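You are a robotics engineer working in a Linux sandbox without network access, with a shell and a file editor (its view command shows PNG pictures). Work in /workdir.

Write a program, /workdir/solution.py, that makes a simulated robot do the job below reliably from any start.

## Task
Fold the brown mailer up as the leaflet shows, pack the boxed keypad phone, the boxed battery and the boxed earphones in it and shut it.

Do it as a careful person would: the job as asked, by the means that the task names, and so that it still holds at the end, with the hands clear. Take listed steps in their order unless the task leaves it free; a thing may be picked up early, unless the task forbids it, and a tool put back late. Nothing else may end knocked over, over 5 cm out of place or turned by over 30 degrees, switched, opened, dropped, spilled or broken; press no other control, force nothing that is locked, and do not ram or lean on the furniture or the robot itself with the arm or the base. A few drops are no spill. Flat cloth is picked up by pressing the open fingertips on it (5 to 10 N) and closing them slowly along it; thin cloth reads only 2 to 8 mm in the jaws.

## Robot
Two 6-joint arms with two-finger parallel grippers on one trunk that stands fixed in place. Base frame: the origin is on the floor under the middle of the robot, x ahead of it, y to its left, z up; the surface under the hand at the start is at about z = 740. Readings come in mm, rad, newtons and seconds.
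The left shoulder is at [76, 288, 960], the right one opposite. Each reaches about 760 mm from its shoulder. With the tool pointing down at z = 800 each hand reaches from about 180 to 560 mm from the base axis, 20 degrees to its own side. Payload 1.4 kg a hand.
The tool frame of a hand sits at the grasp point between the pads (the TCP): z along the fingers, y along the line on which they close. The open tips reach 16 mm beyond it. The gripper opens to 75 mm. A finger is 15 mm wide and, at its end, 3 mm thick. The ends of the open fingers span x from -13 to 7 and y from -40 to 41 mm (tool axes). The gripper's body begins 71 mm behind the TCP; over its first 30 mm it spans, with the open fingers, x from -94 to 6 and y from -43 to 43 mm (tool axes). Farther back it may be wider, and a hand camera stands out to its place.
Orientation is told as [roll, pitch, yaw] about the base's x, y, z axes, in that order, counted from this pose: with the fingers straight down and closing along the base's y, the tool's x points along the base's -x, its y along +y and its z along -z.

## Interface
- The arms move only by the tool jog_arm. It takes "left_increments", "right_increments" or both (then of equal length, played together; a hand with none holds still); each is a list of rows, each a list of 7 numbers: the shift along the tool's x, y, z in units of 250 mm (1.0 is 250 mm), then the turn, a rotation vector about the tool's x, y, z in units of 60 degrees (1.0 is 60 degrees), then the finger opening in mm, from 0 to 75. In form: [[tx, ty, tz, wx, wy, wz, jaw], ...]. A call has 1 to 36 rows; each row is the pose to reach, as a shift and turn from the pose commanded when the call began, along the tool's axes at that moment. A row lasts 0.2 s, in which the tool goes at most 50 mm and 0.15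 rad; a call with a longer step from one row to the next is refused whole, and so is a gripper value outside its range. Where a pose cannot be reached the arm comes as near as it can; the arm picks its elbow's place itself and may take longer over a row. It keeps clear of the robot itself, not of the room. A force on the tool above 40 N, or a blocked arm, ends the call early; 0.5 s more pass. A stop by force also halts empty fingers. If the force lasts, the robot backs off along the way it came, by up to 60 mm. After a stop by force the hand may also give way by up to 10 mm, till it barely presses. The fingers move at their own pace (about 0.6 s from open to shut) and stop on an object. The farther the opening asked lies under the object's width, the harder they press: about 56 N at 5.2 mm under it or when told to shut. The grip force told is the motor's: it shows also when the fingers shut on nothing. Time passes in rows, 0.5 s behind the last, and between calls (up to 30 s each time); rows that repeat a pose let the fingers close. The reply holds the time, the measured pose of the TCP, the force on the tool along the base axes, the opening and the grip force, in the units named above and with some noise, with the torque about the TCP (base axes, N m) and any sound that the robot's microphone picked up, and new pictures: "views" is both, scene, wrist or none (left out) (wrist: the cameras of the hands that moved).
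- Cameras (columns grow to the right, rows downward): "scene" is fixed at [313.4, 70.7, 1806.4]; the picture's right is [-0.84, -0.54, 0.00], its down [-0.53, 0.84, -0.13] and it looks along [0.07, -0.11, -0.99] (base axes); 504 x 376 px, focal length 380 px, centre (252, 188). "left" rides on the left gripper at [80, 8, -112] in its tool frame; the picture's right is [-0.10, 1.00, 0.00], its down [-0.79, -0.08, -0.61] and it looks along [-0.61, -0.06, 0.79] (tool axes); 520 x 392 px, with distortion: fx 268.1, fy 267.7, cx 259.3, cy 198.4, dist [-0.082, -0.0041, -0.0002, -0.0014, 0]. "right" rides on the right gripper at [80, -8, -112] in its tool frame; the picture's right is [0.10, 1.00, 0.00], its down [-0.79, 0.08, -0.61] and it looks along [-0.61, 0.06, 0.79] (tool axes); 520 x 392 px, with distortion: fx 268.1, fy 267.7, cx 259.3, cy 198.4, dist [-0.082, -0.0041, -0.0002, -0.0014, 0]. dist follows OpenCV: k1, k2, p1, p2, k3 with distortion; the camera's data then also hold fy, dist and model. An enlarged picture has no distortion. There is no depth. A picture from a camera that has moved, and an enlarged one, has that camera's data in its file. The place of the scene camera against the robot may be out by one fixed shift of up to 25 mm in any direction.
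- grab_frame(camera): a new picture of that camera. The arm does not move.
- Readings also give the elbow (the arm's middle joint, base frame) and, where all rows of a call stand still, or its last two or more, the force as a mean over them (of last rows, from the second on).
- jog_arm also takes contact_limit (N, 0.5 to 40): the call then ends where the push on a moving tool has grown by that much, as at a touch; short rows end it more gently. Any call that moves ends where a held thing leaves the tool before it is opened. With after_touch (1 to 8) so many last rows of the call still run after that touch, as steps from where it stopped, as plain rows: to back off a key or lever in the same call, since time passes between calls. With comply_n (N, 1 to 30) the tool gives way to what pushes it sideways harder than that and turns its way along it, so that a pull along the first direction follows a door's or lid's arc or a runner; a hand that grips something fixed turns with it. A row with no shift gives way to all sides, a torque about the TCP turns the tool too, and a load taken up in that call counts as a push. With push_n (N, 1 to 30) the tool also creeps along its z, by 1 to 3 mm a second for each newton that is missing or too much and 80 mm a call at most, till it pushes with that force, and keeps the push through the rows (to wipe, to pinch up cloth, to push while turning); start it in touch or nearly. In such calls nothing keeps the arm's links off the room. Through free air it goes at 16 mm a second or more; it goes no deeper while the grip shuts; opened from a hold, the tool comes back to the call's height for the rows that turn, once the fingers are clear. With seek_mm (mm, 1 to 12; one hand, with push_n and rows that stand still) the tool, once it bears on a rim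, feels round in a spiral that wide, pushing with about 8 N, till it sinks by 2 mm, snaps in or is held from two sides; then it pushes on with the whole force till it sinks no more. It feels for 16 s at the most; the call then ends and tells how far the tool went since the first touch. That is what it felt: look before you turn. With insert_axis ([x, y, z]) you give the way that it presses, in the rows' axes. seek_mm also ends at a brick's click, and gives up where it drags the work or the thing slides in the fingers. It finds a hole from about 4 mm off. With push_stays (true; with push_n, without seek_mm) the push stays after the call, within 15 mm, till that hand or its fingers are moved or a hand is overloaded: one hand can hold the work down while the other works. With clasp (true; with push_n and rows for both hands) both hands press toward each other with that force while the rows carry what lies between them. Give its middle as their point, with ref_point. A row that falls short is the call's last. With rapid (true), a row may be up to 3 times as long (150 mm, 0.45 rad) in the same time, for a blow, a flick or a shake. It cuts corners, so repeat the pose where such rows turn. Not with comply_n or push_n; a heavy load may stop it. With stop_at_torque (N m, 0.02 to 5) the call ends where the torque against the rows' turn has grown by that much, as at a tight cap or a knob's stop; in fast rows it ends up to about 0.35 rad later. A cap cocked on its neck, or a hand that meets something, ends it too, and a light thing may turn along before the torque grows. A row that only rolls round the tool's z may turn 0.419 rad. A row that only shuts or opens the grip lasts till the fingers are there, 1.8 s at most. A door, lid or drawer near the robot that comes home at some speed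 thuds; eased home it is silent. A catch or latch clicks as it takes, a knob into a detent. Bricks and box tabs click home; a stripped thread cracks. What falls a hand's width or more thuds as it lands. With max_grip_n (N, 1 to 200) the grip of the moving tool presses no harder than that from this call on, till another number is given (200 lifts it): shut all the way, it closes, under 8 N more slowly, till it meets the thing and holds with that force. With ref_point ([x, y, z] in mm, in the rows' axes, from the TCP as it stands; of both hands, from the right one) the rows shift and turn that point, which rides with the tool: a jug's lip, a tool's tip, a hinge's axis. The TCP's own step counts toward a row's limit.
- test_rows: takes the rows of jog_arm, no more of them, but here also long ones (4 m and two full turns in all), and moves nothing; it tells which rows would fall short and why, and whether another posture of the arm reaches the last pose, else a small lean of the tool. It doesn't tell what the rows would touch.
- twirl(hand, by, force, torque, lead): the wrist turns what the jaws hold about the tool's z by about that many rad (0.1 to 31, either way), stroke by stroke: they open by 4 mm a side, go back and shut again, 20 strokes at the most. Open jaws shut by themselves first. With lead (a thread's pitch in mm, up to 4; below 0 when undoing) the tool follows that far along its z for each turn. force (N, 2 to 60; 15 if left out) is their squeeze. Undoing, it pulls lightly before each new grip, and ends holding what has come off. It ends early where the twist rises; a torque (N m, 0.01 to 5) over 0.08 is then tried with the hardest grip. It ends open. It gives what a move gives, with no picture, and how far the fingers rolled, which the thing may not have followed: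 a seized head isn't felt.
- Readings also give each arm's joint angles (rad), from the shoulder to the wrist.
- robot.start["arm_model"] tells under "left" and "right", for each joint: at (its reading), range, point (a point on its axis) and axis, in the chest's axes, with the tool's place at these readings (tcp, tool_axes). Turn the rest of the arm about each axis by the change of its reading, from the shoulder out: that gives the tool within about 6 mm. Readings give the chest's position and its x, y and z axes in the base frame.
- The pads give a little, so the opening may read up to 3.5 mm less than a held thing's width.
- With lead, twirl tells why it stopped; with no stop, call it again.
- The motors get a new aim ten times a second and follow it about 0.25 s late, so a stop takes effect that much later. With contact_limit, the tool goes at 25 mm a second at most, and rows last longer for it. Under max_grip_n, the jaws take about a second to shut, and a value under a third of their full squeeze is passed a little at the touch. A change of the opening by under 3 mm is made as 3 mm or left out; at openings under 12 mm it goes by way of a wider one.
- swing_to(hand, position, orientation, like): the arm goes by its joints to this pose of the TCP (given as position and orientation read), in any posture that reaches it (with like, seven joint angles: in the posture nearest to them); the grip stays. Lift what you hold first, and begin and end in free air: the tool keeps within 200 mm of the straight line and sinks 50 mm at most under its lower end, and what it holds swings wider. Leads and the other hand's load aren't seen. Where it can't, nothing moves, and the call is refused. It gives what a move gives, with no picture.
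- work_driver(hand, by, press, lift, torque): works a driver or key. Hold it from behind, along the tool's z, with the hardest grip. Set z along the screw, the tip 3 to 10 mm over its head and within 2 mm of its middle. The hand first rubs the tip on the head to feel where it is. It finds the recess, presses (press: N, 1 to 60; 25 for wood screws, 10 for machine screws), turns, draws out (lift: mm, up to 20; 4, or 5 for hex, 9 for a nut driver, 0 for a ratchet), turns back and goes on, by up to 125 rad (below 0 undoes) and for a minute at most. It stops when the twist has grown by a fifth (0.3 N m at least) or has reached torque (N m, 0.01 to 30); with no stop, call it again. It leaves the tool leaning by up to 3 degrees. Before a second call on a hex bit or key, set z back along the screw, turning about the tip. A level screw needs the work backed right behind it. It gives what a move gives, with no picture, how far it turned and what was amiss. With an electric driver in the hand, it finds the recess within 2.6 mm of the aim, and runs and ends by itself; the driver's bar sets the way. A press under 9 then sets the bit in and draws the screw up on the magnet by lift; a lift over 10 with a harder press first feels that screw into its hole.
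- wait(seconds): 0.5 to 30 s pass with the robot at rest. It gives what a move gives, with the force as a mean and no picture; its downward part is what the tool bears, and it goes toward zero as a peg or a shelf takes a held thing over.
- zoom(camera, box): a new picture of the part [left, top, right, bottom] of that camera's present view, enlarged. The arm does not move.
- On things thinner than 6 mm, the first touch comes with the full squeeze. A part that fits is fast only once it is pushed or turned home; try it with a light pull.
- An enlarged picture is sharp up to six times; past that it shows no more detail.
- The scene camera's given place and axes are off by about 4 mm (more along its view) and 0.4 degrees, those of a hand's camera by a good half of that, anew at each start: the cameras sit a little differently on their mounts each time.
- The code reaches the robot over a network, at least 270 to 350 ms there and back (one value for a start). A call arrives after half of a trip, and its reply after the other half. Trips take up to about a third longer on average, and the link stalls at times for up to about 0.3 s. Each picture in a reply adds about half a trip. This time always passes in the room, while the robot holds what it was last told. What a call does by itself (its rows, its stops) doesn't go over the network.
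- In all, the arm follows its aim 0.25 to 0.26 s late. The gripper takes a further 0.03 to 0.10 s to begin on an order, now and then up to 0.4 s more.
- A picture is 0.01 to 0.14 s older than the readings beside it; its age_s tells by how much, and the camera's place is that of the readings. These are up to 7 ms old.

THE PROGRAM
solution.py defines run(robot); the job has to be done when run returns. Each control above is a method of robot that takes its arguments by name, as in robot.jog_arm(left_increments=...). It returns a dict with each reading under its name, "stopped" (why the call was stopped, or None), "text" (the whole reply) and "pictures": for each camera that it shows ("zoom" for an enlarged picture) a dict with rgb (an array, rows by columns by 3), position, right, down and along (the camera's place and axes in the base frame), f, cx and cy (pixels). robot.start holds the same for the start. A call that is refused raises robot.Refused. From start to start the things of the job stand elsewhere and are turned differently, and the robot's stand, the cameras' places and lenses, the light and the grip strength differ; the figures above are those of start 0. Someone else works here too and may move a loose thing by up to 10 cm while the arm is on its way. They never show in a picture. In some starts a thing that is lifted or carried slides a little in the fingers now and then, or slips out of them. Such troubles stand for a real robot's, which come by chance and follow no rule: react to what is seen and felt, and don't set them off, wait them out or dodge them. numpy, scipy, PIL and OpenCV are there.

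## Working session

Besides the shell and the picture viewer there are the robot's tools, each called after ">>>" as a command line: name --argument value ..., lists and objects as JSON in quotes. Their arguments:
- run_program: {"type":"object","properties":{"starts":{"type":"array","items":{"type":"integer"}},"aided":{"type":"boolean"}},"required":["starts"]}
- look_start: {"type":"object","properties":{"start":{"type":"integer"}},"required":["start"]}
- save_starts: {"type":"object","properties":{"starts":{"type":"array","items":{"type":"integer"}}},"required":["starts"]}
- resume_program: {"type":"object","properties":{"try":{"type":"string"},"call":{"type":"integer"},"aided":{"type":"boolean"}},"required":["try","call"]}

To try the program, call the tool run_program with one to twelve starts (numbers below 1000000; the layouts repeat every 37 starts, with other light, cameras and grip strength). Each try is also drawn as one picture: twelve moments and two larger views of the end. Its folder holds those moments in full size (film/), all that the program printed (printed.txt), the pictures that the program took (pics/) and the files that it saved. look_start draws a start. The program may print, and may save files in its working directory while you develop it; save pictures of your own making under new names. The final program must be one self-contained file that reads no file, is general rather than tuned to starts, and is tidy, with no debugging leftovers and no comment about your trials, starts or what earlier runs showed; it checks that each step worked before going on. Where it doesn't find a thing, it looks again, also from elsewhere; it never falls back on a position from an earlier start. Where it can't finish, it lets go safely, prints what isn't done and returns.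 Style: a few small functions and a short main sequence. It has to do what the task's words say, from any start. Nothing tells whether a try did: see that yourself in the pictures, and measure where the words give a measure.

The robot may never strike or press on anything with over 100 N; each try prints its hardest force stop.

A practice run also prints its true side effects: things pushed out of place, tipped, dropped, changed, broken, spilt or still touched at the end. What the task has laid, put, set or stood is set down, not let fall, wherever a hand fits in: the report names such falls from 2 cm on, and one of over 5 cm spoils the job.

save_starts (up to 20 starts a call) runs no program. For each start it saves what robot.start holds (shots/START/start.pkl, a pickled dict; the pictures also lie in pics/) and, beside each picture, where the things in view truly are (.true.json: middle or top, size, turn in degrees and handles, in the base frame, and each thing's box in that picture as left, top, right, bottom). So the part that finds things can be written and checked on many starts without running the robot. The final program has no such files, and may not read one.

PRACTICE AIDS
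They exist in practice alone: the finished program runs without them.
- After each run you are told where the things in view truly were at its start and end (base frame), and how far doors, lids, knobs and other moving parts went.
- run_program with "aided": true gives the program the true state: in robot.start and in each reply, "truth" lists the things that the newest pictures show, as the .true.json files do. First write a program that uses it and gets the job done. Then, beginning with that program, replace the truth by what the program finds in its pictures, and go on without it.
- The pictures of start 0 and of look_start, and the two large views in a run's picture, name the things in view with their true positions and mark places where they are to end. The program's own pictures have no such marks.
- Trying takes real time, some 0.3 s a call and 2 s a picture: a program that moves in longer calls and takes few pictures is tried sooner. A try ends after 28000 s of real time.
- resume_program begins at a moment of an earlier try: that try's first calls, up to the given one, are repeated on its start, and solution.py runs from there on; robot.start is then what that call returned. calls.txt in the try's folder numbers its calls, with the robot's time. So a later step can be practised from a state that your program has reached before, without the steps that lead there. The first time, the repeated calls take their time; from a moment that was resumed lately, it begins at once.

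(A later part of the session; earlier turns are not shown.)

```bash
cd /workdir && python - <<'E'
import pickle,numpy as np
L=pickle.load(open('runs/063_start9/log.pkl','rb'))
for r in L:
    if r['n'] in (74,75,76,93,94,95,96,97): print(r['n'],r['left_position'],r['left_orientation'],r['left_joint angles'],r['left_force'],[l[:200] for l in r['text'].split('\n') if not l.startswith(('left_','right_','time','chest','truth'))][:3])
E
python dev/tr.py 063:9 74 78 l bac lid wL; for s in 0 12; do sed -n '/## 2/,/## 3/p' runs/063_start$s/notes.txt | cut -c1-200 | tail -12; done
```

```text
74 [449.3, 182.7, 889.8] [-0.648, -0.182, 0.112] [0.038, 0.483, 0.0, 1.712, 0.658, 0.958, 0.182] [1.7, 0.3, 0.0] ["right joints allow a turn about the tool's z of: [2.793, -1.222]"]
75 [593.1, 160.1, 780.0] [-1.335, 0.04, 0.16] [-0.049, 1.564, 0.0, 0.557, 0.623, 0.257, 0.452] [0.1, 0.0, -1.0] ["left joints allow a turn about the tool's z of: [2.618, -1.571]", "right joints allow a turn about the tool's z of: [2.793, -1.396]"]
76 [574.8, 94.7, 804.1] [-1.327, 0.047, 0.124] [0.073, 1.332, 0.0, 0.981, 0.192, 0.305, 0.71] [-1.3, -0.3, -0.4] ["left joints allow a turn about the tool's z of: [2.793, -1.396]"]
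93 [389.9, 194.0, 927.3] [-0.716, -0.046, 0.388] [-0.03, 0.176, 0.0, 2.023, 0.609, 0.925, 0.454] [2.5, -0.4, 1.6] ["right joints allow a turn about the tool's z of: [2.793, -1.396]"]
94 [547.7, 163.8, 827.0] [-1.306, 0.052, 0.037] [-0.049, 1.604, 0.0, 0.246, 1.391, 0.265, -0.047] [0.9, -1.5, -3.3] ["left joints allow a turn about the tool's z of: [0.349, -2.094]", "right joints allow a turn about the tool's z of: [1.745, -2.443]"]
95 [535.6, 99.3, 860.6] [-1.288, 0.036, -0.066] [0.084, 1.649, 0.0, 0.002, 1.471, 0.283, 0.058] [-3.5, -1.6, 0.7] ["left joints allow a turn about the tool's z of: [2.269, -1.92]"]
96 [524.7, 100.0, 858.4] [-1.278, 0.054, -0.091] [0.087, 1.648, 0.0, 0.01, 1.552, 0.293, -0.014] [-4.1, -1.2, -1.7] ["left joints allow a turn about the tool's z of: [2.094, -2.094]", "right joints allow a turn about the tool's z of: [1.745, -2.443]"]
97 [521.1, 90.6, 860.8] [-1.264, 0.082, -0.101] [0.106, 1.642, 0.0, 0.009, 1.552, 0.307, 0.023] [-4.1, -1.5, -1.3] ["left joints allow a turn about the tool's z of: [2.094, -2.094]", "right joints allow a turn about the tool's z of: [1.745, -2.443]"]
74 200s  l(41 186 133) w0 bac=28.8 lid=-0.1 wL=None M(398 -8) -7 
75 204s  l(190 170 33) w0 bac=28.6 lid=None wL=0.3 M(398 -8) -7 
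76 207s  l(177 104 56) w0 bac=35.3 lid=-0.1 wL=3.7 M(398 -8) -7 
77 208s  l(168 104 67) w0 bac=40.5 lid=0.5 wL=5.4 M(398 -8) -7 
78 209s  l(169 104 70) w0 bac=41.1 lid=0.7 wL=5.3 M(398 -8) -7 
91 122 l(-3 107 111) F(-1.9 -0.8 -1.7) r(-31 25 5) F(3.2 -0.5 -9.2) M(404 -14) h2 t1 wL=9.1 bac=116.7 lid=8.9 feR=1.3 oR=1.4 oL=-5.7 rL=4
93  see 165 (408.8 -19.7) 2.0 /(404 -14) 2 bac=55.5/55.1 beL=11.5/13.5 beR=-1.2/-0.4
98 75 l(98 107 119) F(-1.9 0.1 -0.3) r(10 158 0) F(0.6 -2.2 -13.6) M(404 -14) h2 t2 wL=3 lid=1 oL=-0
101 95 l(56 108 126) F(-0.8 -0.4 -0.5) r(10 158 0) F(0.6 -2.2 -13.6) M(404 -14) h3 t0 oR=-0.1
105 122 l(-2 108 110) F(-1.6 -1.1 -1.5) r(9 157 0) F(0.6 -2.1 -13.6) M(403 -14) h3 t1 wL=5.5 oR=1.3 oL=-5.8 rL=2.7 lid=5.1
109 132 l(1 68 71) F(-1.3 -0.1 -1.8) r(9 157 0) F(0.7 -2.1 -13.7)  wL=1.5 beL=4 oL=-2.5 bac=130.6
113 142 l(18 33 43) F(-1.3 -2.7 -6.7) r(9 157 0) F(0.7 -2.1 -13.7) M(403 -14) h3 t0 bac=137.5 beR=-4.1 lid=1.6 beL=-3.4 oL=0
117 155 l(21 28 29) F(-5.8 -1.5 -10.2) r(9 157 0) F(0.7 -2.1 -13.7)  bac=143.8 beR=-15.8 beL=-16.8
121 170 l(18 28 24) F(-5.2 -3.6 -18.9) r(10 157 0) F(0.7 -2.1 -13.6)  bac=149.1 beR=-29.9 beL=-30
123  see 137 (400.1 -18.2) 4.9 /(395 -13) 5 bac=87.0/87.0 beL=-13.5/-11.0 beR=-26.0/-12.7
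== checkpoint s2 124 t=278
## 3 sliding the mailer to the work place
82 122 l(-3 108 110) F(-1.9 -0.6 -1.4) r(-33 25 5) F(4.0 -0.5 -10.0) M(410 -1) h0 t1 wL=8.5 bac=117 lid=8.2 feR=1.3 oR=1.4 oL=-5.5 rL=3.9
84  see 138 (407.1 -2.9) -0.1 /(410 -1) 0 bac=55.2/55.6 beL=10.9/12.9 beR=-1.7/-0.4
89 75 l(98 106 120) F(-0.7 0.2 0.1) r(9 158 1) F(1.0 -2.4 -13.9) M(410 0) h0 t1 wL=2.8 beL=12.9 lid=1 oL=-0
92 95 l(55 109 127) F(-1.0 -0.2 -0.2) r(9 158 1) F(1.0 -2.4 -13.9) M(409 0) h0 t0 oR=-0.1
96 122 l(-3 108 111) F(-1.7 0.1 -0.9) r(9 158 1) F(1.0 -2.4 -13.8) M(409 0) h0 t1 wL=5.1 oR=1.3 oL=-5.5 lid=5 rL=2.5
100 132 l(3 66 72) F(-1.1 -0.5 -2.2) r(9 157 1) F(1.0 -2.3 -13.8)  wL=1.5 beL=4.5 oL=-2.7 bac=129.3
105 142 l(22 27 38) F(-1.1 -2.8 -6.2) r(9 157 1) F(1.0 -2.3 -13.8) M(409 0) h0 t0 bac=138.8 beR=-5.8 lid=1.5 beL=-5.4 oL=0
109 155 l(19 26 30) F(-4.2 -1.3 -11.6) r(9 157 1) F(1.0 -2.3 -13.8)  bac=144.8 beR=-18.4 beL=-19.1
113 170 l(17 27 25) F(-3.4 -2.4 -19.3) r(9 157 1) F(1.0 -2.3 -13.8)  bac=149.9 beR=-33 beL=-33.1
115  see 139 (400.6 -1.3) 2.4 /(403 1) 2 bac=87.9/87.9 beL=-16.3/-14.1 beR=-29.0/-14.2
== checkpoint s2 116 t=240
## 3 sliding the mailer to the work place
```

```bash
cd /workdir; ls; wc -l src/*.py; cat mk; cat dev/full.py; cat src/a_kin.py src/b_arm.py
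```

```text
__pycache__
dev
dry
mk
pics
runs
shots
solution.py
src
start0
   84 src/a_kin.py
  131 src/b_arm.py
   68 src/c_box.py
  333 src/d_see.py
  161 src/e_job.py
  254 src/f_fold.py
   94 src/g_sides.py
  198 src/h_goods.py
   75 src/i_lid.py
   27 src/j_main.py
 1425 total
#!/bin/bash
# ./mk x1 : build solution.py from an experiment
cd /workdir; cat src/*.py dev/harness.py dev/$1.py dev/runner.py > solution.py; python -m py_compile solution.py

def main(job):
    for n,(name,step,*a) in enumerate(STEPS):
        if FIRST<=n<=LAST:
            say('##',n,name); step(job,*a); checkpoint('s%d'%n)
    job.overview(job.box.place,250)
FIRST,LAST=0,99
RESUME=None
"""Fold a flat mailer into a box, pack three boxed goods in it and shut it."""
import re
from dataclasses import dataclass, replace

import cv2
import numpy as np
from scipy.ndimage import map_coordinates
from scipy.spatial.transform import Rotation

TABLE = 740.0
LEFT, RIGHT = 1, -1
NAME = {LEFT: "left", RIGHT: "right"}
UP = np.array([0.0, 0.0, 1.0])


class Failed(Exception):
    """A step did not work and cannot be put right."""


def unit(v):
    return np.asarray(v, float) / np.linalg.norm(v)


def rot(vector):
    return Rotation.from_rotvec(vector).as_matrix()


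def rotvec(matrix):
    return Rotation.from_matrix(matrix).as_rotvec()


def yaw(degrees):
    return rot(UP * np.radians(degrees))


def sincos(degrees):
    return np.sin(np.radians(degrees)), np.cos(np.radians(degrees))


def axes(aim, lens):
    """Tool axes: fingers along `aim`, the hand's camera on the side of `lens`."""
    z = unit(aim)
    y = unit(np.cross(z, lens))
    return np.c_[np.cross(y, z), y, z]


# ---------------------------------------------------------------- arm kinematics

LOW = np.array([-2.583, -1.536, 0.035, -1.536, 0.035, -2.059])
HIGH = np.array([3.019, 2.059, 3.054, 1.536, 3.107, 2.059])
STIFFNESS = np.array([80, 80, 80, 10, 10, 10]) * 1e3        # N mm per rad


def forward(side, q):
    """Tool place, tool axes, and a point on and the direction of each joint's axis."""
    points = np.array([[60, 300, 919], [80, 300, 960], [80, 300, 1224], [20, 300, 1469],
                       [20, 300, 1543], [20, 300, 1543], [64, 133.7, 1543]]) * [1, side, 1]
    hinges = np.array([[0, 0, -side], [0, 1, 0], [0, 1, 0], [0, 1, 0], [-side, 0, 0], [0, 1, 0.0]])
    R, p = np.eye(3), np.zeros(3)
    for i, turn in enumerate(rot(hinges * q[:, None])):
        place = R @ points[i] + p
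        hinges[i] = R @ hinges[i]
        R = R @ turn
        p, points[i] = place - R @ points[i], place
    return R @ points[6] + p, R @ [[1, 0, 0], [0, 0, -side], [0, side, 0]], points[:6], hinges


def inverse(side, p, R):
    """Joint angles for a tool pose, and how far (rad) they stay from the arm's limits."""
    wrist = p - R @ [44, 0, 166.3] - [60, 300 * side, 960]
    bearing = np.arctan2(wrist[1], wrist[0])
    x, _, z = (rot(-bearing * UP) @ R).T
    pitch = (np.arctan2(z[0], z[2]) + 0.5) % (2 * np.pi) - 0.5
    q5 = np.arccos(np.clip(-side * z[1], -1, 1))
    x = rot([side * q5, 0, 0]) @ rot([0, -pitch, 0]) @ x
    out = np.hypot(*wrist[:2]) - 20 - 74 * np.sin(pitch)
    rise = wrist[2] - 74 * np.cos(pitch)
    stretch = (out ** 2 + rise ** 2 - 264 ** 2 - 252.24 ** 2) / (2 * 264 * 252.24)
    bend = np.arccos(np.clip(stretch, -1, 1))
    q2 = np.arctan2(out, rise) - np.arctan2(252.24 * np.sin(bend), 264 + 252.24 * np.cos(bend))
    q3 = bend + np.arctan2(60, 245)
    q = np.array([-side * bearing, q2, q3, pitch - q2 - q3, q5, np.arctan2(-x[2], x[0])])
    return q, min(*(q - LOW), *(HIGH - q), 2 * (0.97 - stretch))


# ---------------------------------------------------------------- moving the arms

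TIP = (1.0, 0.0, 16.0)                                       # between the fingertips, tool axes


@dataclass
class Aim:
    """The tool's point `tip` is at `point` and presses there with `force`."""
    point: np.ndarray
    R: np.ndarray
    jaw: float
    tip: tuple = TIP
    force: np.ndarray = (0.0, 0.0, 0.0)

    def place(self, tip):
        return self.point + self.R @ np.subtract(tip, self.tip)

    def toward(self, other, share):
        start = self.place(other.tip)
        return replace(other, point=start + share * (other.point - start),
                       R=rot(share * rotvec(other.R @ self.R.T)) @ self.R,
                       force=self.force + share * np.subtract(other.force, self.force))


class Arm:
    """One arm. `error` holds its joints' offsets (6), a shift (3) and its camera's seat (6)."""

    def __init__(self, side, reply):
        self.side, self.name, self.error = side, NAME[side], np.zeros(15)
        self.aim, self.extra = None, np.zeros(3)
        self.read(reply, True)

    def read(self, reply, halted=False):
        R = Rotation.from_euler("xyz", reply[self.name + "_orientation"]).as_matrix() * [-1, 1, -1]
        pose = np.array(reply[self.name + "_position"], float), R
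        self.q = inverse(self.side, *pose)[0]
        self.width = reply[self.name + "_grip_width"]
        if halted:
            self.command = pose
            p, R = self.pose()
            self.aim = Aim(p + R @ TIP, R, self.aim.jaw if self.aim else 75)

    def pose(self):
        p, R, _, _ = forward(self.side, self.q + self.error[:6])
        return p + self.error[6:9], R

    def tip(self):
        p, R = self.pose()
        return p + R @ self.aim.tip

    def force(self):
        """What the tip presses with, from how far the soft joints lag their command."""
        p, R, points, hinges = forward(self.side, self.q + self.error[:6])
        weight = 1 / np.array([350, 600, 600, 80, 60, 60])
        levers = np.cross(hinges, p + R @ self.aim.tip - points)
        torque = STIFFNESS * (inverse(self.side, *self.command)[0] - self.q)
        return np.linalg.lstsq(levers * weight[:, None], torque * weight, rcond=None)[0]

    def force_for(self, shift):
        """The force that would shift the tip by this much."""
        p, R, points, hinges = forward(self.side, self.q + self.error[:6])
        levers = np.cross(hinges, p + R @ self.aim.tip - points)
        return np.linalg.solve(levers.T / STIFFNESS @ levers, shift)

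    def joints_for(self, aim):
        """The joint command under which the soft arm settles at the aim."""
        q, _ = inverse(self.side, aim.place((0, 0, 0)) - self.error[6:9], aim.R)
        p, R, points, hinges = forward(self.side, q)
        q = q - self.error[:6] + np.cross(hinges, p + R @ aim.tip - points) @ aim.force / STIFFNESS
        return np.clip(q, LOW + 0.01, HIGH - 0.01)


def gap(a, b, shift, turn):
    """How many steps of the given sizes lie between two poses."""
    return int(np.ceil(max(np.linalg.norm(a[0] - b[0]) / shift, np.linalg.norm(rotvec(a[1] @ b[1].T)) / turn, 1)))


class Arms:
    def __init__(self, robot):
        self.robot, self.reply, self.clicks = robot, robot.start, 0
        self.arm = {side: Arm(side, robot.start) for side in NAME}

    def __getitem__(self, side):
        return self.arm[side]

    def rows(self, ways, step):
        """Tool pose, jaw width and number of the aim ahead, row by row; the hands reach their n-th aims together."""
        rows = {side: [(*self[side].command, 0, 0)] for side in ways}
        for n in range(max(map(len, ways.values()))):
            legs = {side: (self[side].aim, way[min(n, len(way) - 1)]) for side, way in ways.items()}
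            parts = max(max(gap((a.place(b.tip), a.R), (b.point, b.R), step, 0.125),
                            int(np.ceil(np.linalg.norm(np.subtract(a.force, b.force)) / 2.5))) for a, b in legs.values())
            for share in np.arange(1, parts + 1) / parts:
                ends = {side: forward(side, self[side].joints_for(a.toward(b, share)))[:2] for side, (a, b) in legs.items()}
                count = max(gap(rows[side][-1], ends[side], 48, 0.145) for side in ways)
                for side, (p, R) in ends.items():
                    p0, R0, _, _ = rows[side][-1]
                    rows[side] += [(p0 + (p - p0) * k, rot(rotvec(R @ R0.T) * k) @ R0, legs[side][1].jaw, n)
                                   for k in np.arange(1, count + 1) / count]
            for side in ways:
                self[side].aim = legs[side][1]
        return {side: path[1:] for side, path in rows.items()}

    def move(self, ways, step=40, views="none", carrying=False):
        """Move the hands through lists of aims, `step` mm a row. False if the move was stopped.
        Card that yields between the fingers is no reason to stop, unless something is being carried."""
        rows = self.rows(ways, step)
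        lead = next(iter(rows.values()))
        for first in range(0, len(lead), 36):
            increments = {}
            for side, path in rows.items():
                (p0, R0), part = self[side].command, path[first:first + 36]
                increments[NAME[side] + "_increments"] = [
                    np.r_[R0.T @ (p - p0) / 250, rotvec(R0.T @ R) / np.radians(60), jaw].tolist() for p, R, jaw, _ in part]
                self[side].command = part[-1][:2]
            self.reply = self.robot.jog_arm(views=views if first + 36 >= len(lead) else "none", **increments)
            stopped, short = self.reply["stopped"], "out of reach" in self.reply["text"]
            self.clicks += str(self.reply.get("heard")).count("click")
            aims = {side: [self[side].aim] for side in NAME}
            for side in NAME:
                self[side].read(self.reply, stopped or short and side in ways)
            yielded = re.search(r"row (\d+).*left the tool", stopped or "")
            if yielded and not carrying:
                n = lead[min(first + int(yielded[1]), len(lead)) - 1][3]
                holding = {side: way for side, way in aims.items() if side not in ways}
                return ((not holding or self.move(holding, step)) and
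                        self.move({side: way[min(n, len(way) - 1):] for side, way in ways.items()}, step, views))
            if stopped or short:
                return False
        return True
```

```bash
cd /workdir; cat src/c_box.py src/d_see.py
```

```text
# ---------------------------------------------------------------- the mailer
# Its frame: origin under the middle of the floor, x toward the lid, y to the left.
# A panel is (name, side); its points are given as they lie in the flat blank, for the left side.

CARD = 3.0
CREASES = {                                 # name: (parent, a point of the crease, way to the free edge)
    "front": ("floor", (-59, 0), (-1, 0)), "back": ("floor", (59, 0), (1, 0)),
    "lid": ("back", (122.1, 0), (1, 0)), "tuck": ("lid", (236.6, 0), (1, 0)),
    "front ear": ("front", (0, 95), (0, 1)), "back ear": ("back", (0, 95), (0, 1)),
    "outer": ("floor", (0, 98.2), (0, 1)), "rim": ("outer", (0, 161.3), (0, 1)),
    "inner": ("rim", (0, 168.1), (0, 1)), "wing": ("lid", (0, 87), (0, 1))}
MIDDLE = {                                  # left halves of the outlines
    "floor": [(-59, 98.2), (59, 98.2)],
    "front": [(-111, 0.1), (-114, 8), (-122, 11), (-122, 95), (-59, 95)],
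    "back": [(59, 95), (122.1, 95)],
    "lid": [(122.1, 87.8), (236.6, 87.8)],
    "tuck": [(236.6, 82.3), (272, 82.3), (283, 79), (290, 73), (293, 64)]}
SIDED = {
    "front ear": [(-62, 95), (-119.5, 95), (-119, 122.7), (-104, 149.5), (-62, 149.5)],
    "back ear": [(62, 95), (62, 149.5), (104, 149.5), (119, 122.7), (119.5, 95)],
    "outer": [(-60.5, 98.2), (-60.5, 161.3), (60.5, 161.3), (60.5, 98.2)],
    "rim": [(-56.4, 161.3), (-56.4, 168.1), (56.4, 168.1), (56.4, 161.3)],
    "inner": [(-56.2, 168.1), (-53.5, 229), (-43, 229), (-41, 231), (-21, 231), (-19, 229),
              (19, 229), (21, 231), (41, 231), (43, 229), (53.5, 229), (56.2, 168.1)],
    "wing": [(123, 87), (125, 95), (131, 106), (145, 122.3), (158.5, 132.3), (172.6, 140.7), (211, 140.7), (229.7, 87)]}
OUTLINES = {(name, 0): np.array(half + [(x, -y) for x, y in half[::-1]]) for name, half in MIDDLE.items()}
OUTLINES.update({(name, side): np.array(points)[::side] * [1, side] for name, points in SIDED.items() for side in NAME})


class Mailer:
    """Where the mailer stands and how far (degrees) each crease is folded."""

    def __init__(self, x, y, heading):
        self.place, self.heading = np.array([x, y, TABLE]), heading
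        self.angle = {panel: 0.0 for panel in OUTLINES if panel[0] != "floor"}

    def folded(self, angles):
        """The mailer as it would be with some creases at other angles."""
        other = Mailer(*self.place[:2], self.heading)
        other.angle = {**self.angle, **angles}
        return other

    def frame(self, name, side=0):
        """Turn and shift that take a panel from the flat blank to its place in the mailer's frame."""
        if name == "floor":
            return np.eye(3), np.zeros(3)
        parent, (x, y), (dx, dy) = CREASES[name]
        side *= name in SIDED
        R, p = self.frame(parent, side)
        pivot = np.array([x, y * side, CARD / 2])
        turn = rot(np.radians(self.angle[name, side]) * np.array([dy * side, -dx, 0.0]))
        return R @ turn, p + R @ (pivot - turn @ pivot)

    def aim(self, side, point, lean=(0, 0), twist=0, jaw=0, force=(0, 0, 0), tip=TIP, on="floor", roll=0):
        """An aim for a hand, told as for the left one. Point and force ride on the panel `on`;
        the hand is twisted about the upright, its fingers lean toward x and y, and it rolls about y (degrees)."""
        mirror, world = np.array([1, side, 1]), yaw(self.heading)
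        R, p = self.frame(on, side)
        tool = rot(np.radians([0, roll, 0])) @ rot(np.radians([lean[1] * side, -lean[0], 0])) @ yaw(twist * side) * [-1, 1, -1]
        return Aim(self.place + world @ (R @ (point * mirror) + p), world @ tool, jaw,
                   tuple(tip * mirror), world @ R @ (force * mirror))

    def local(self, side, point, on="floor"):
        """A point of the room in the terms of `aim`."""
        R, p = self.frame(on, side)
        return R.T @ (yaw(-self.heading) @ (point - self.place) - p) * [1, side, 1]


# ---------------------------------------------------------------- seeing

PANELS = list(OUTLINES)
FOLDS = PANELS[1:]
PATTERN = np.full((600, 600), -1, np.int8)                   # the flat blank, 1 px a mm: which panel is where
for number, outline in enumerate(OUTLINES.values()):
    cv2.fillPoly(PATTERN, [np.int32((outline + 300) * 16)], number, shift=4)


def border(outline, step=4):
    """Points along the sides of an outline, and the way out of it at each."""
    area = cv2.contourArea(np.float32(outline), True)
    points, ways = [], []
    for a, b in zip(outline, np.roll(outline, -1, 0)):
        along = unit(b - a)
        for s in np.arange(2.5, np.linalg.norm(b - a) - 2, step):
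            points.append([*(a + s * along), CARD / 2])
            ways.append(np.sign(area) * np.array([along[1], -along[0], 0]))
    return np.array(points), np.array(ways)


BORDERS = [border(outline) for outline in OUTLINES.values()]


class View:
    """A picture. R and p are its camera's axes and place as now believed."""

    def __init__(self, picture, arm=None):
        self.lens, self.arm = picture, arm
        self.R, self.p = np.c_[picture["right"], picture["down"], picture["along"]], np.array(picture["position"])
        self.told = self.R, self.p
        if arm:
            self.q = arm.q
            p, R, _, _ = forward(arm.side, arm.q)
            self.told = R.T @ self.R, R.T @ (self.p - p)
        self.rgb = cv2.GaussianBlur(np.float32(picture["rgb"]), (0, 0), 0.8) + 4
        red, blue = self.rgb[..., 0], self.rgb[..., 2]
        self.warmth, self.brown = np.log(red / blue), red - 0.85 * blue

    def pose(self, error):
        """The camera's axes and place, given the errors of its mount."""
        R, p = self.told
        R, p = rot(error[-3:]) @ R, p + error[-6:-3]
        if self.arm:
            place, tool, _, _ = forward(self.arm.side, self.q + error[:6])
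            R, p = tool @ R, tool @ p + place + error[6:9]
        return R, p

    def project(self, points):
        """Rows and columns at which points of the room show."""
        lens = self.lens
        x, y, z = np.moveaxis((points - self.p) @ self.R, -1, 0)
        x, y = x / np.maximum(z, 1e-3), y / np.maximum(z, 1e-3)
        k1, k2, p1, p2, _ = lens.get("dist", np.zeros(5))
        r = np.minimum(x * x + y * y, 2.5)
        gain = 1 + k1 * r + k2 * r * r
        column = (x * gain + 2 * p1 * x * y + p2 * (r + 2 * x * x)) * lens["f"] + lens["cx"] - 0.5
        row = (y * gain + 2 * p2 * x * y + p1 * (r + 2 * y * y)) * lens.get("fy", lens["f"]) + lens["cy"] - 0.5
        return row, column

    def ground(self, pixels, height):
        """Where the lines of sight through these pixels (column, row) come down to a height over the table."""
        lens = self.lens
        inner = np.array([[lens["f"], 0, lens["cx"] - 0.5], [0, lens.get("fy", lens["f"]), lens["cy"] - 0.5], [0, 0, 1]])
        flat = cv2.undistortPoints(np.float32(pixels), inner, np.float32(lens.get("dist", np.zeros(5))))[:, 0]
        rays = np.c_[flat, np.ones(len(flat))] @ self.R.T
        return np.float32(self.p[:2] + rays[:, :2] * (TABLE + height - self.p[2]) / np.minimum(rays[:, 2:], -0.05))

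    def tints(self):
        """How much warmer, greener and lighter than the table top each pixel is."""
        red, green, blue = np.moveaxis(np.log(self.rgb), -1, 0)
        tints = [red - blue, green - (red + blue) / 2, (red + green + blue) / 3]
        seen = np.array([self.sample(tint, GRID[70:230:2, 100:350:2]).ravel() for tint in tints]).T
        seen = seen[seen[:, 2] > np.nanpercentile(seen[:, 2], 90) - 0.9]
        table = np.median(seen[seen[:, 0] < np.percentile(seen[:, 0], 5) + 0.13], 0)
        return [tint - value for tint, value in zip(tints, table)]

    def sample(self, image, points):
        return map_coordinates(image, self.project(points), order=1, cval=np.nan)

    def edges(self, points, ways, reach):
        """How many `ways` (a pixel each) from each point the card ends and the table begins, else nan."""
        steps = np.arange(-reach - 4, reach + 4.1, 0.5)
        line = points[:, None] + steps[:, None] * ways[:, None]
        brown, warmth = self.sample(self.brown, line), self.sample(self.warmth, line)
        drop = brown[:, 4:-12] - brown[:, 12:-4]
        inside, beyond = warmth[:, 2:-14], np.minimum(warmth[:, 16:], warmth[:, 12:-4])
        drop[~((inside > 0.25) & (inside - beyond > 0.42) & (drop > 0.4 * brown[:, 2:-14]))] = 0
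        best = np.argmax(drop * (1 - 0.3 * abs(steps[8:-8]) / reach), 1)
        near = best[:, None] + np.arange(3, 14)
        slope = np.maximum(np.take_along_axis(brown, near - 1, 1) - np.take_along_axis(brown, near + 1, 1), 0) ** 2
        found = (slope * steps[near]).sum(1) / (slope.sum(1) + 1e-9)
        return np.where(drop.max(1) > 8, found, np.nan)


def silhouette(box, view):
    """Points of the room where the mailer should end in a view, a pixel's way outward there, and their panels."""
    world = yaw(box.heading)
    frames = [(world @ R, world @ p + box.place) for R, p in (box.frame(*panel) for panel in PANELS)]
    parts = []
    for number, ((R, p), (flat, out)) in enumerate(zip(frames, BORDERS)):
        points, out = flat @ R.T + p, out @ R.T
        facing = (view.p - points[0]) @ R[:, 2]
        points = points + np.sign(facing) * R[:, 2] * CARD / 2
        rays = points - view.p
        far = np.linalg.norm(rays, axis=1, keepdims=True)
        ways = np.cross(np.cross(out, R[:, 2]), rays)
        ways *= np.sign((ways * out).sum(1, keepdims=True)) * far / np.linalg.norm(ways, axis=1, keepdims=True) / view.lens["f"]
        keep = abs(facing) > 0.12 * far[:, 0]
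        parts.append((points[keep], ways[keep], np.full(keep.sum(), number)))
    points, ways, owners = map(np.concatenate, zip(*parts))
    size = np.linalg.norm(ways, axis=1, keepdims=True)
    free = np.ones(len(points), bool)
    for number, (R, p) in enumerate(frames):
        eye = R.T @ (view.p - p)
        for margin in (3.5, 7):
            rays = (points + ways * np.maximum(margin / size, margin) - view.p) @ R
            depth = (CARD / 2 - eye[2]) / (rays[:, 2] + 1e-9)
            x, y = np.clip(eye[:2] + depth[:, None] * rays[:, :2] + 300.5, 0, 599).astype(int).T
            free &= (PATTERN[y, x] != number) | (depth < 0) | (owners == number)
    return points[free], ways[free], owners[free]


def agreement(box, view):
    """How much card, less table, a view shows where the mailer would be."""
    mask = np.zeros(view.brown.shape, np.uint8)
    for panel, (flat, _) in zip(PANELS, BORDERS):
        R, p = box.frame(*panel)
        rows, columns = view.project((flat[::2] @ R.T + p) @ yaw(box.heading).T + box.place)
        cv2.fillPoly(mask, [np.int32(np.clip(np.c_[columns, rows], -2000, 2000))], 1)
    return np.clip((view.warmth[mask > 0] - 0.15) / 0.3, -1, 1).sum()


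GRID = np.stack(np.meshgrid(np.arange(-100, 1100, 4.0), np.arange(-900, 900, 4.0), [TABLE], indexing="ij"), -1)[:, :, 0]


def find_blank(view):
    """Place and heading at which a flat blank stands out best from the table in a view."""
    warmth = np.float32(np.clip(np.nan_to_num(view.sample(view.warmth, GRID)), -0.3, 0.7))
    around = np.stack(np.meshgrid(*[np.arange(-80, 81) * 4.0] * 2, [0], indexing="ij"), -1)[:, :, 0]
    best = (-np.inf,)
    for heading in range(-180, 180, 3):
        x, y, _ = np.moveaxis(np.clip(around @ yaw(heading) + 300.5, 0, 599).astype(int), -1, 0)
        card = np.uint8(PATTERN[y, x] >= 0)
        inner, outer = card - cv2.erode(card, np.ones((15, 15))), cv2.dilate(card, np.ones((11, 11))) - card
        kernel = card / card.sum() + inner / inner.sum() - 2.0 * outer / outer.sum()
        score = cv2.filter2D(warmth, -1, np.float32(kernel))[60:220, 100:350]
        i, j = np.unravel_index(score.argmax(), score.shape)
        best = max(best, (score[i, j], *GRID[i + 60, j + 100, :2], heading))
    return best[1:]


class Table:
    """The table top: a rectangle of known size, laid over what views show in its colour."""
    HALF = np.array([375, 500])

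    def __init__(self, views):
        signs = []
        for view in views:
            warm = view.sample(view.tints()[0], GRID[::2, ::2])
            signs.append(np.where(np.isnan(warm), 0, np.where(warm < 0.15, 1, -0.1)))
        signs, best = np.float32(np.max(signs, 0)), (-np.inf,)
        around = np.stack(np.meshgrid(*[np.arange(-78, 79) * 8.0] * 2, [0], indexing="ij"), -1)[:, :, 0]
        for heading in range(-90, 90):
            kernel = (abs(around @ yaw(heading))[..., :2] < self.HALF).all(2)
            score = cv2.filter2D(signs, -1, np.float32(kernel), borderType=cv2.BORDER_CONSTANT)
            i, j = np.unravel_index(score.argmax(), score.shape)
            best = max(best, (score[i, j], heading, 2 * i, 2 * j))
        self.heading, self.middle = best[1], GRID[best[2:]]

    def inside(self, points):
        """How far points lie from the nearest edge; below zero beyond it."""
        return self.margins(points).min(-1)

    def margins(self, points):
        """How far points lie from the long edges and from the ends."""
        return self.HALF - abs((points - self.middle) @ yaw(self.heading))[..., :2]


@dataclass
class Good:
    """A boxed good, the test of its colour, and where it was last seen."""
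    name: str
    size: tuple
    coloured: callable
    place: np.ndarray = None
    heading: float = 0.0

    def spot(self, view, table, height=0, slack=14):
        """Look for the good in a view, lying at a height over the table. True if a patch has its colour and size."""
        mask = cv2.morphologyEx(np.uint8(self.coloured(*view.tints())), cv2.MORPH_CLOSE, np.ones((5, 5)))
        found = []
        for contour in cv2.findContours(mask, cv2.RETR_EXTERNAL, cv2.CHAIN_APPROX_SIMPLE)[0]:
            hull = cv2.convexHull(contour)
            if cv2.contourArea(hull) < 100:
                continue
            foot, top = (cv2.convexHull(view.ground(hull, height + up)) for up in (0, self.size[2]))
            area, shared = cv2.intersectConvexConvex(foot, top)
            if area > 500:
                (x, y), sides, heading = cv2.minAreaRect(shared)
                misfit = abs(np.sort(sides)[::-1] - self.size[:2]).max() + 40 * (1 - area / np.prod(sides))
                if table.inside(np.array([x, y, 0])) > -10:
                    found.append((misfit, x, y, heading + 90 * (sides[0] < sides[1])))
        misfit, x, y, heading = min(found, default=(np.inf, 0, 0, 0))
        self.misfit = misfit
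        if misfit < slack:
            self.place, self.heading = np.array([x, y, TABLE + height]), heading
        return misfit < slack


def goods():
    return [Good("phone", (124, 54, 19), lambda warm, green, light: (warm > 0.12) & (warm < 0.55) & (light + 2 * warm > 0.45) & (light > -0.1)),
            Good("battery", (68, 44, 16), lambda warm, green, light: warm > 0.92),
            Good("earphones", (72, 46, 17), lambda warm, green, light: (green < -0.17) & (warm < 0.4))]


def carries(fold, panel):
    """Whether a panel moves when a crease is folded."""
    while panel[0] != "floor" and panel != fold:
        parent = CREASES[panel[0]][0]
        panel = parent, panel[1] * (parent in SIDED)
    return panel == fold


CARRIES = np.array([[carries(fold, panel) for fold in FOLDS] for panel in PANELS])
POSE, ANGLES, JITTER = np.arange(3), 3 + np.arange(len(FOLDS)), np.arange(-6, 0)
MOUNT = {"left": ANGLES[-1] + 1 + np.arange(15), "right": ANGLES[-1] + 16 + np.arange(15), "scene": np.arange(-12, -6)}
ARM_SPREAD = [0.03, 0.02, 0.02, 0.07, 0.04, 0.04, 8, 8, 4, 2, 2, 2, 0.006, 0.006, 0.006]


class Sight:
    """One filter for all that pictures tell: the mailer's place and creases, and the errors of arms and cameras."""

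    def __init__(self, arms, box):
        self.arms, self.box = arms, box
        spread = np.r_[25, 25, 3, np.zeros(len(FOLDS)), ARM_SPREAD, ARM_SPREAD, 15, 15, 15, 0.008, 0.008, 0.008, np.zeros(6)]
        self.state, self.doubt = np.zeros(len(spread)), np.diag(spread ** 2)

    def unsettle(self, index, spread):
        """Forget what was known of these parts of the state."""
        self.doubt[index, :] = self.doubt[:, index] = 0
        self.doubt[index, index] = np.square(spread)

    def gather(self):
        box = self.box
        return np.r_[box.place[:2], box.heading, [box.angle[fold] for fold in FOLDS], self.state[ANGLES[-1] + 1:-6], np.zeros(6)]

    def adopt(self, state, view=None):
        self.state = state
        self.box.place[:2], self.box.heading = state[:2], state[2]
        self.box.angle.update(zip(FOLDS, state[ANGLES]))
        for arm in self.arms.arm.values():
            arm.error = state[MOUNT[arm.name]]
        if view:
            R, p = view.pose(state[self.mount(view)])
            view.R, view.p = rot(state[-3:]) @ R, p + state[-6:-3]

    def mount(self, view):
        return MOUNT[view.arm.name if view.arm else "scene"]

    def slopes(self, view, points, ways, owners):
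        """How many pixels each edge point moves outward as each part of the state grows."""
        box, normal = self.box, ways / (ways ** 2).sum(1, keepdims=True)
        J = np.zeros((len(points), len(self.state)))
        J[:, :2], J[:, 2] = normal[:, :2], np.cross(points - box.place, normal)[:, 2] * np.pi / 180
        for n, (name, side) in enumerate(FOLDS):
            (R, p), (_, (x, y), (dx, dy)) = box.frame(name, side), CREASES[name]
            pivot = box.place + yaw(box.heading) @ (R @ [x, y * side, CARD / 2] + p)
            axis = yaw(box.heading) @ R @ [dy * side, -dx, 0]
            J[:, ANGLES[n]] = CARRIES[owners, n] * (np.cross(points - pivot, normal) @ axis) * np.pi / 180
        J[:, JITTER] = -np.c_[normal, np.cross(points - view.p, normal)]
        error = self.state[self.mount(view)]
        R0, p0 = view.pose(error)
        for index, nudge in zip(self.mount(view), np.eye(len(error)) * 1e-4):
            R, p = view.pose(error + nudge)
            J[:, index] = J[:, JITTER] @ np.r_[p - p0, rotvec(R @ R0.T)] / 1e-4
        return J

    def search(self, views, folds):
        """Learn from views after the mailer may have shifted and these creases may stand anywhere in their ranges."""
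        self.unsettle(POSE, [15, 15, 6])
        angles = ANGLES[[FOLDS.index(fold) for fold in folds]]
        self.unsettle(angles, 8)
        state, doubt = self.gather(), self.doubt.copy()
        for view in views:
            self.adopt(state, view)

        def score(state):
            self.adopt(state)
            return sum(agreement(self.box, view) for view in views)
        moves = np.eye(len(state))
        for size in (12, 12, 6, 6, 3):
            for index, (low, high) in zip(angles, folds.values()):
                state = max((state + (angle - state[index]) * moves[index] for angle in np.arange(low, high + 1, 3.0)), key=score)
            for move in moves[POSE] * [[size], [size], [size / 2]]:
                state = max((state + steps * move for steps in (0, -1, 1, -2, 2)), key=score)
        self.adopt(state)
        for reach in (14, 6):
            self.doubt = doubt.copy()
            self.state[ANGLES[-1] + 1:] = state[ANGLES[-1] + 1:]
            seen = sum(self.fit(view, reach) for view in views)
        return seen

    def fit(self, view, widest=45):
        """Learn from a view. Gives how many edge points agree with the mailer as it is then believed."""
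        self.unsettle(JITTER, np.repeat([0.6, 0.003], 3))
        prior = self.gather()
        self.adopt(prior, view)
        reach, doubt = None, self.doubt
        for _ in range(12):
            points, ways, owners = silhouette(self.box, view)
            J = self.slopes(view, points, ways, owners)
            if reach is None:
                reach = min(2.5 * np.sqrt(np.percentile(((J @ doubt) * J).sum(1), 80)), widest)
            reach = max(int(reach), 3)
            miss = view.edges(points, ways, reach)
            J, miss = J[np.isfinite(miss)], miss[np.isfinite(miss)]
            target, left = miss + J @ (self.state - prior), miss
            for _ in range(4):
                scale = max(reach / 5, 0.8)
                weight = 1 / (1 + (left / scale) ** 2) ** 2 / scale ** 2
                doubt = np.linalg.solve(np.eye(len(prior)) + self.doubt @ (J.T * weight) @ J, self.doubt)
                change = doubt @ J.T @ (weight * target)
                left = target - J @ change
            self.adopt(prior + change, view)
            if reach == 3 and np.sqrt(np.mean((left - miss) ** 2)) < 0.15:
                break
            reach *= 0.7
        self.doubt = (doubt + doubt.T) / 2
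        self.left, self.found = left, len(points)
        return int((abs(left) < 1).sum())
```

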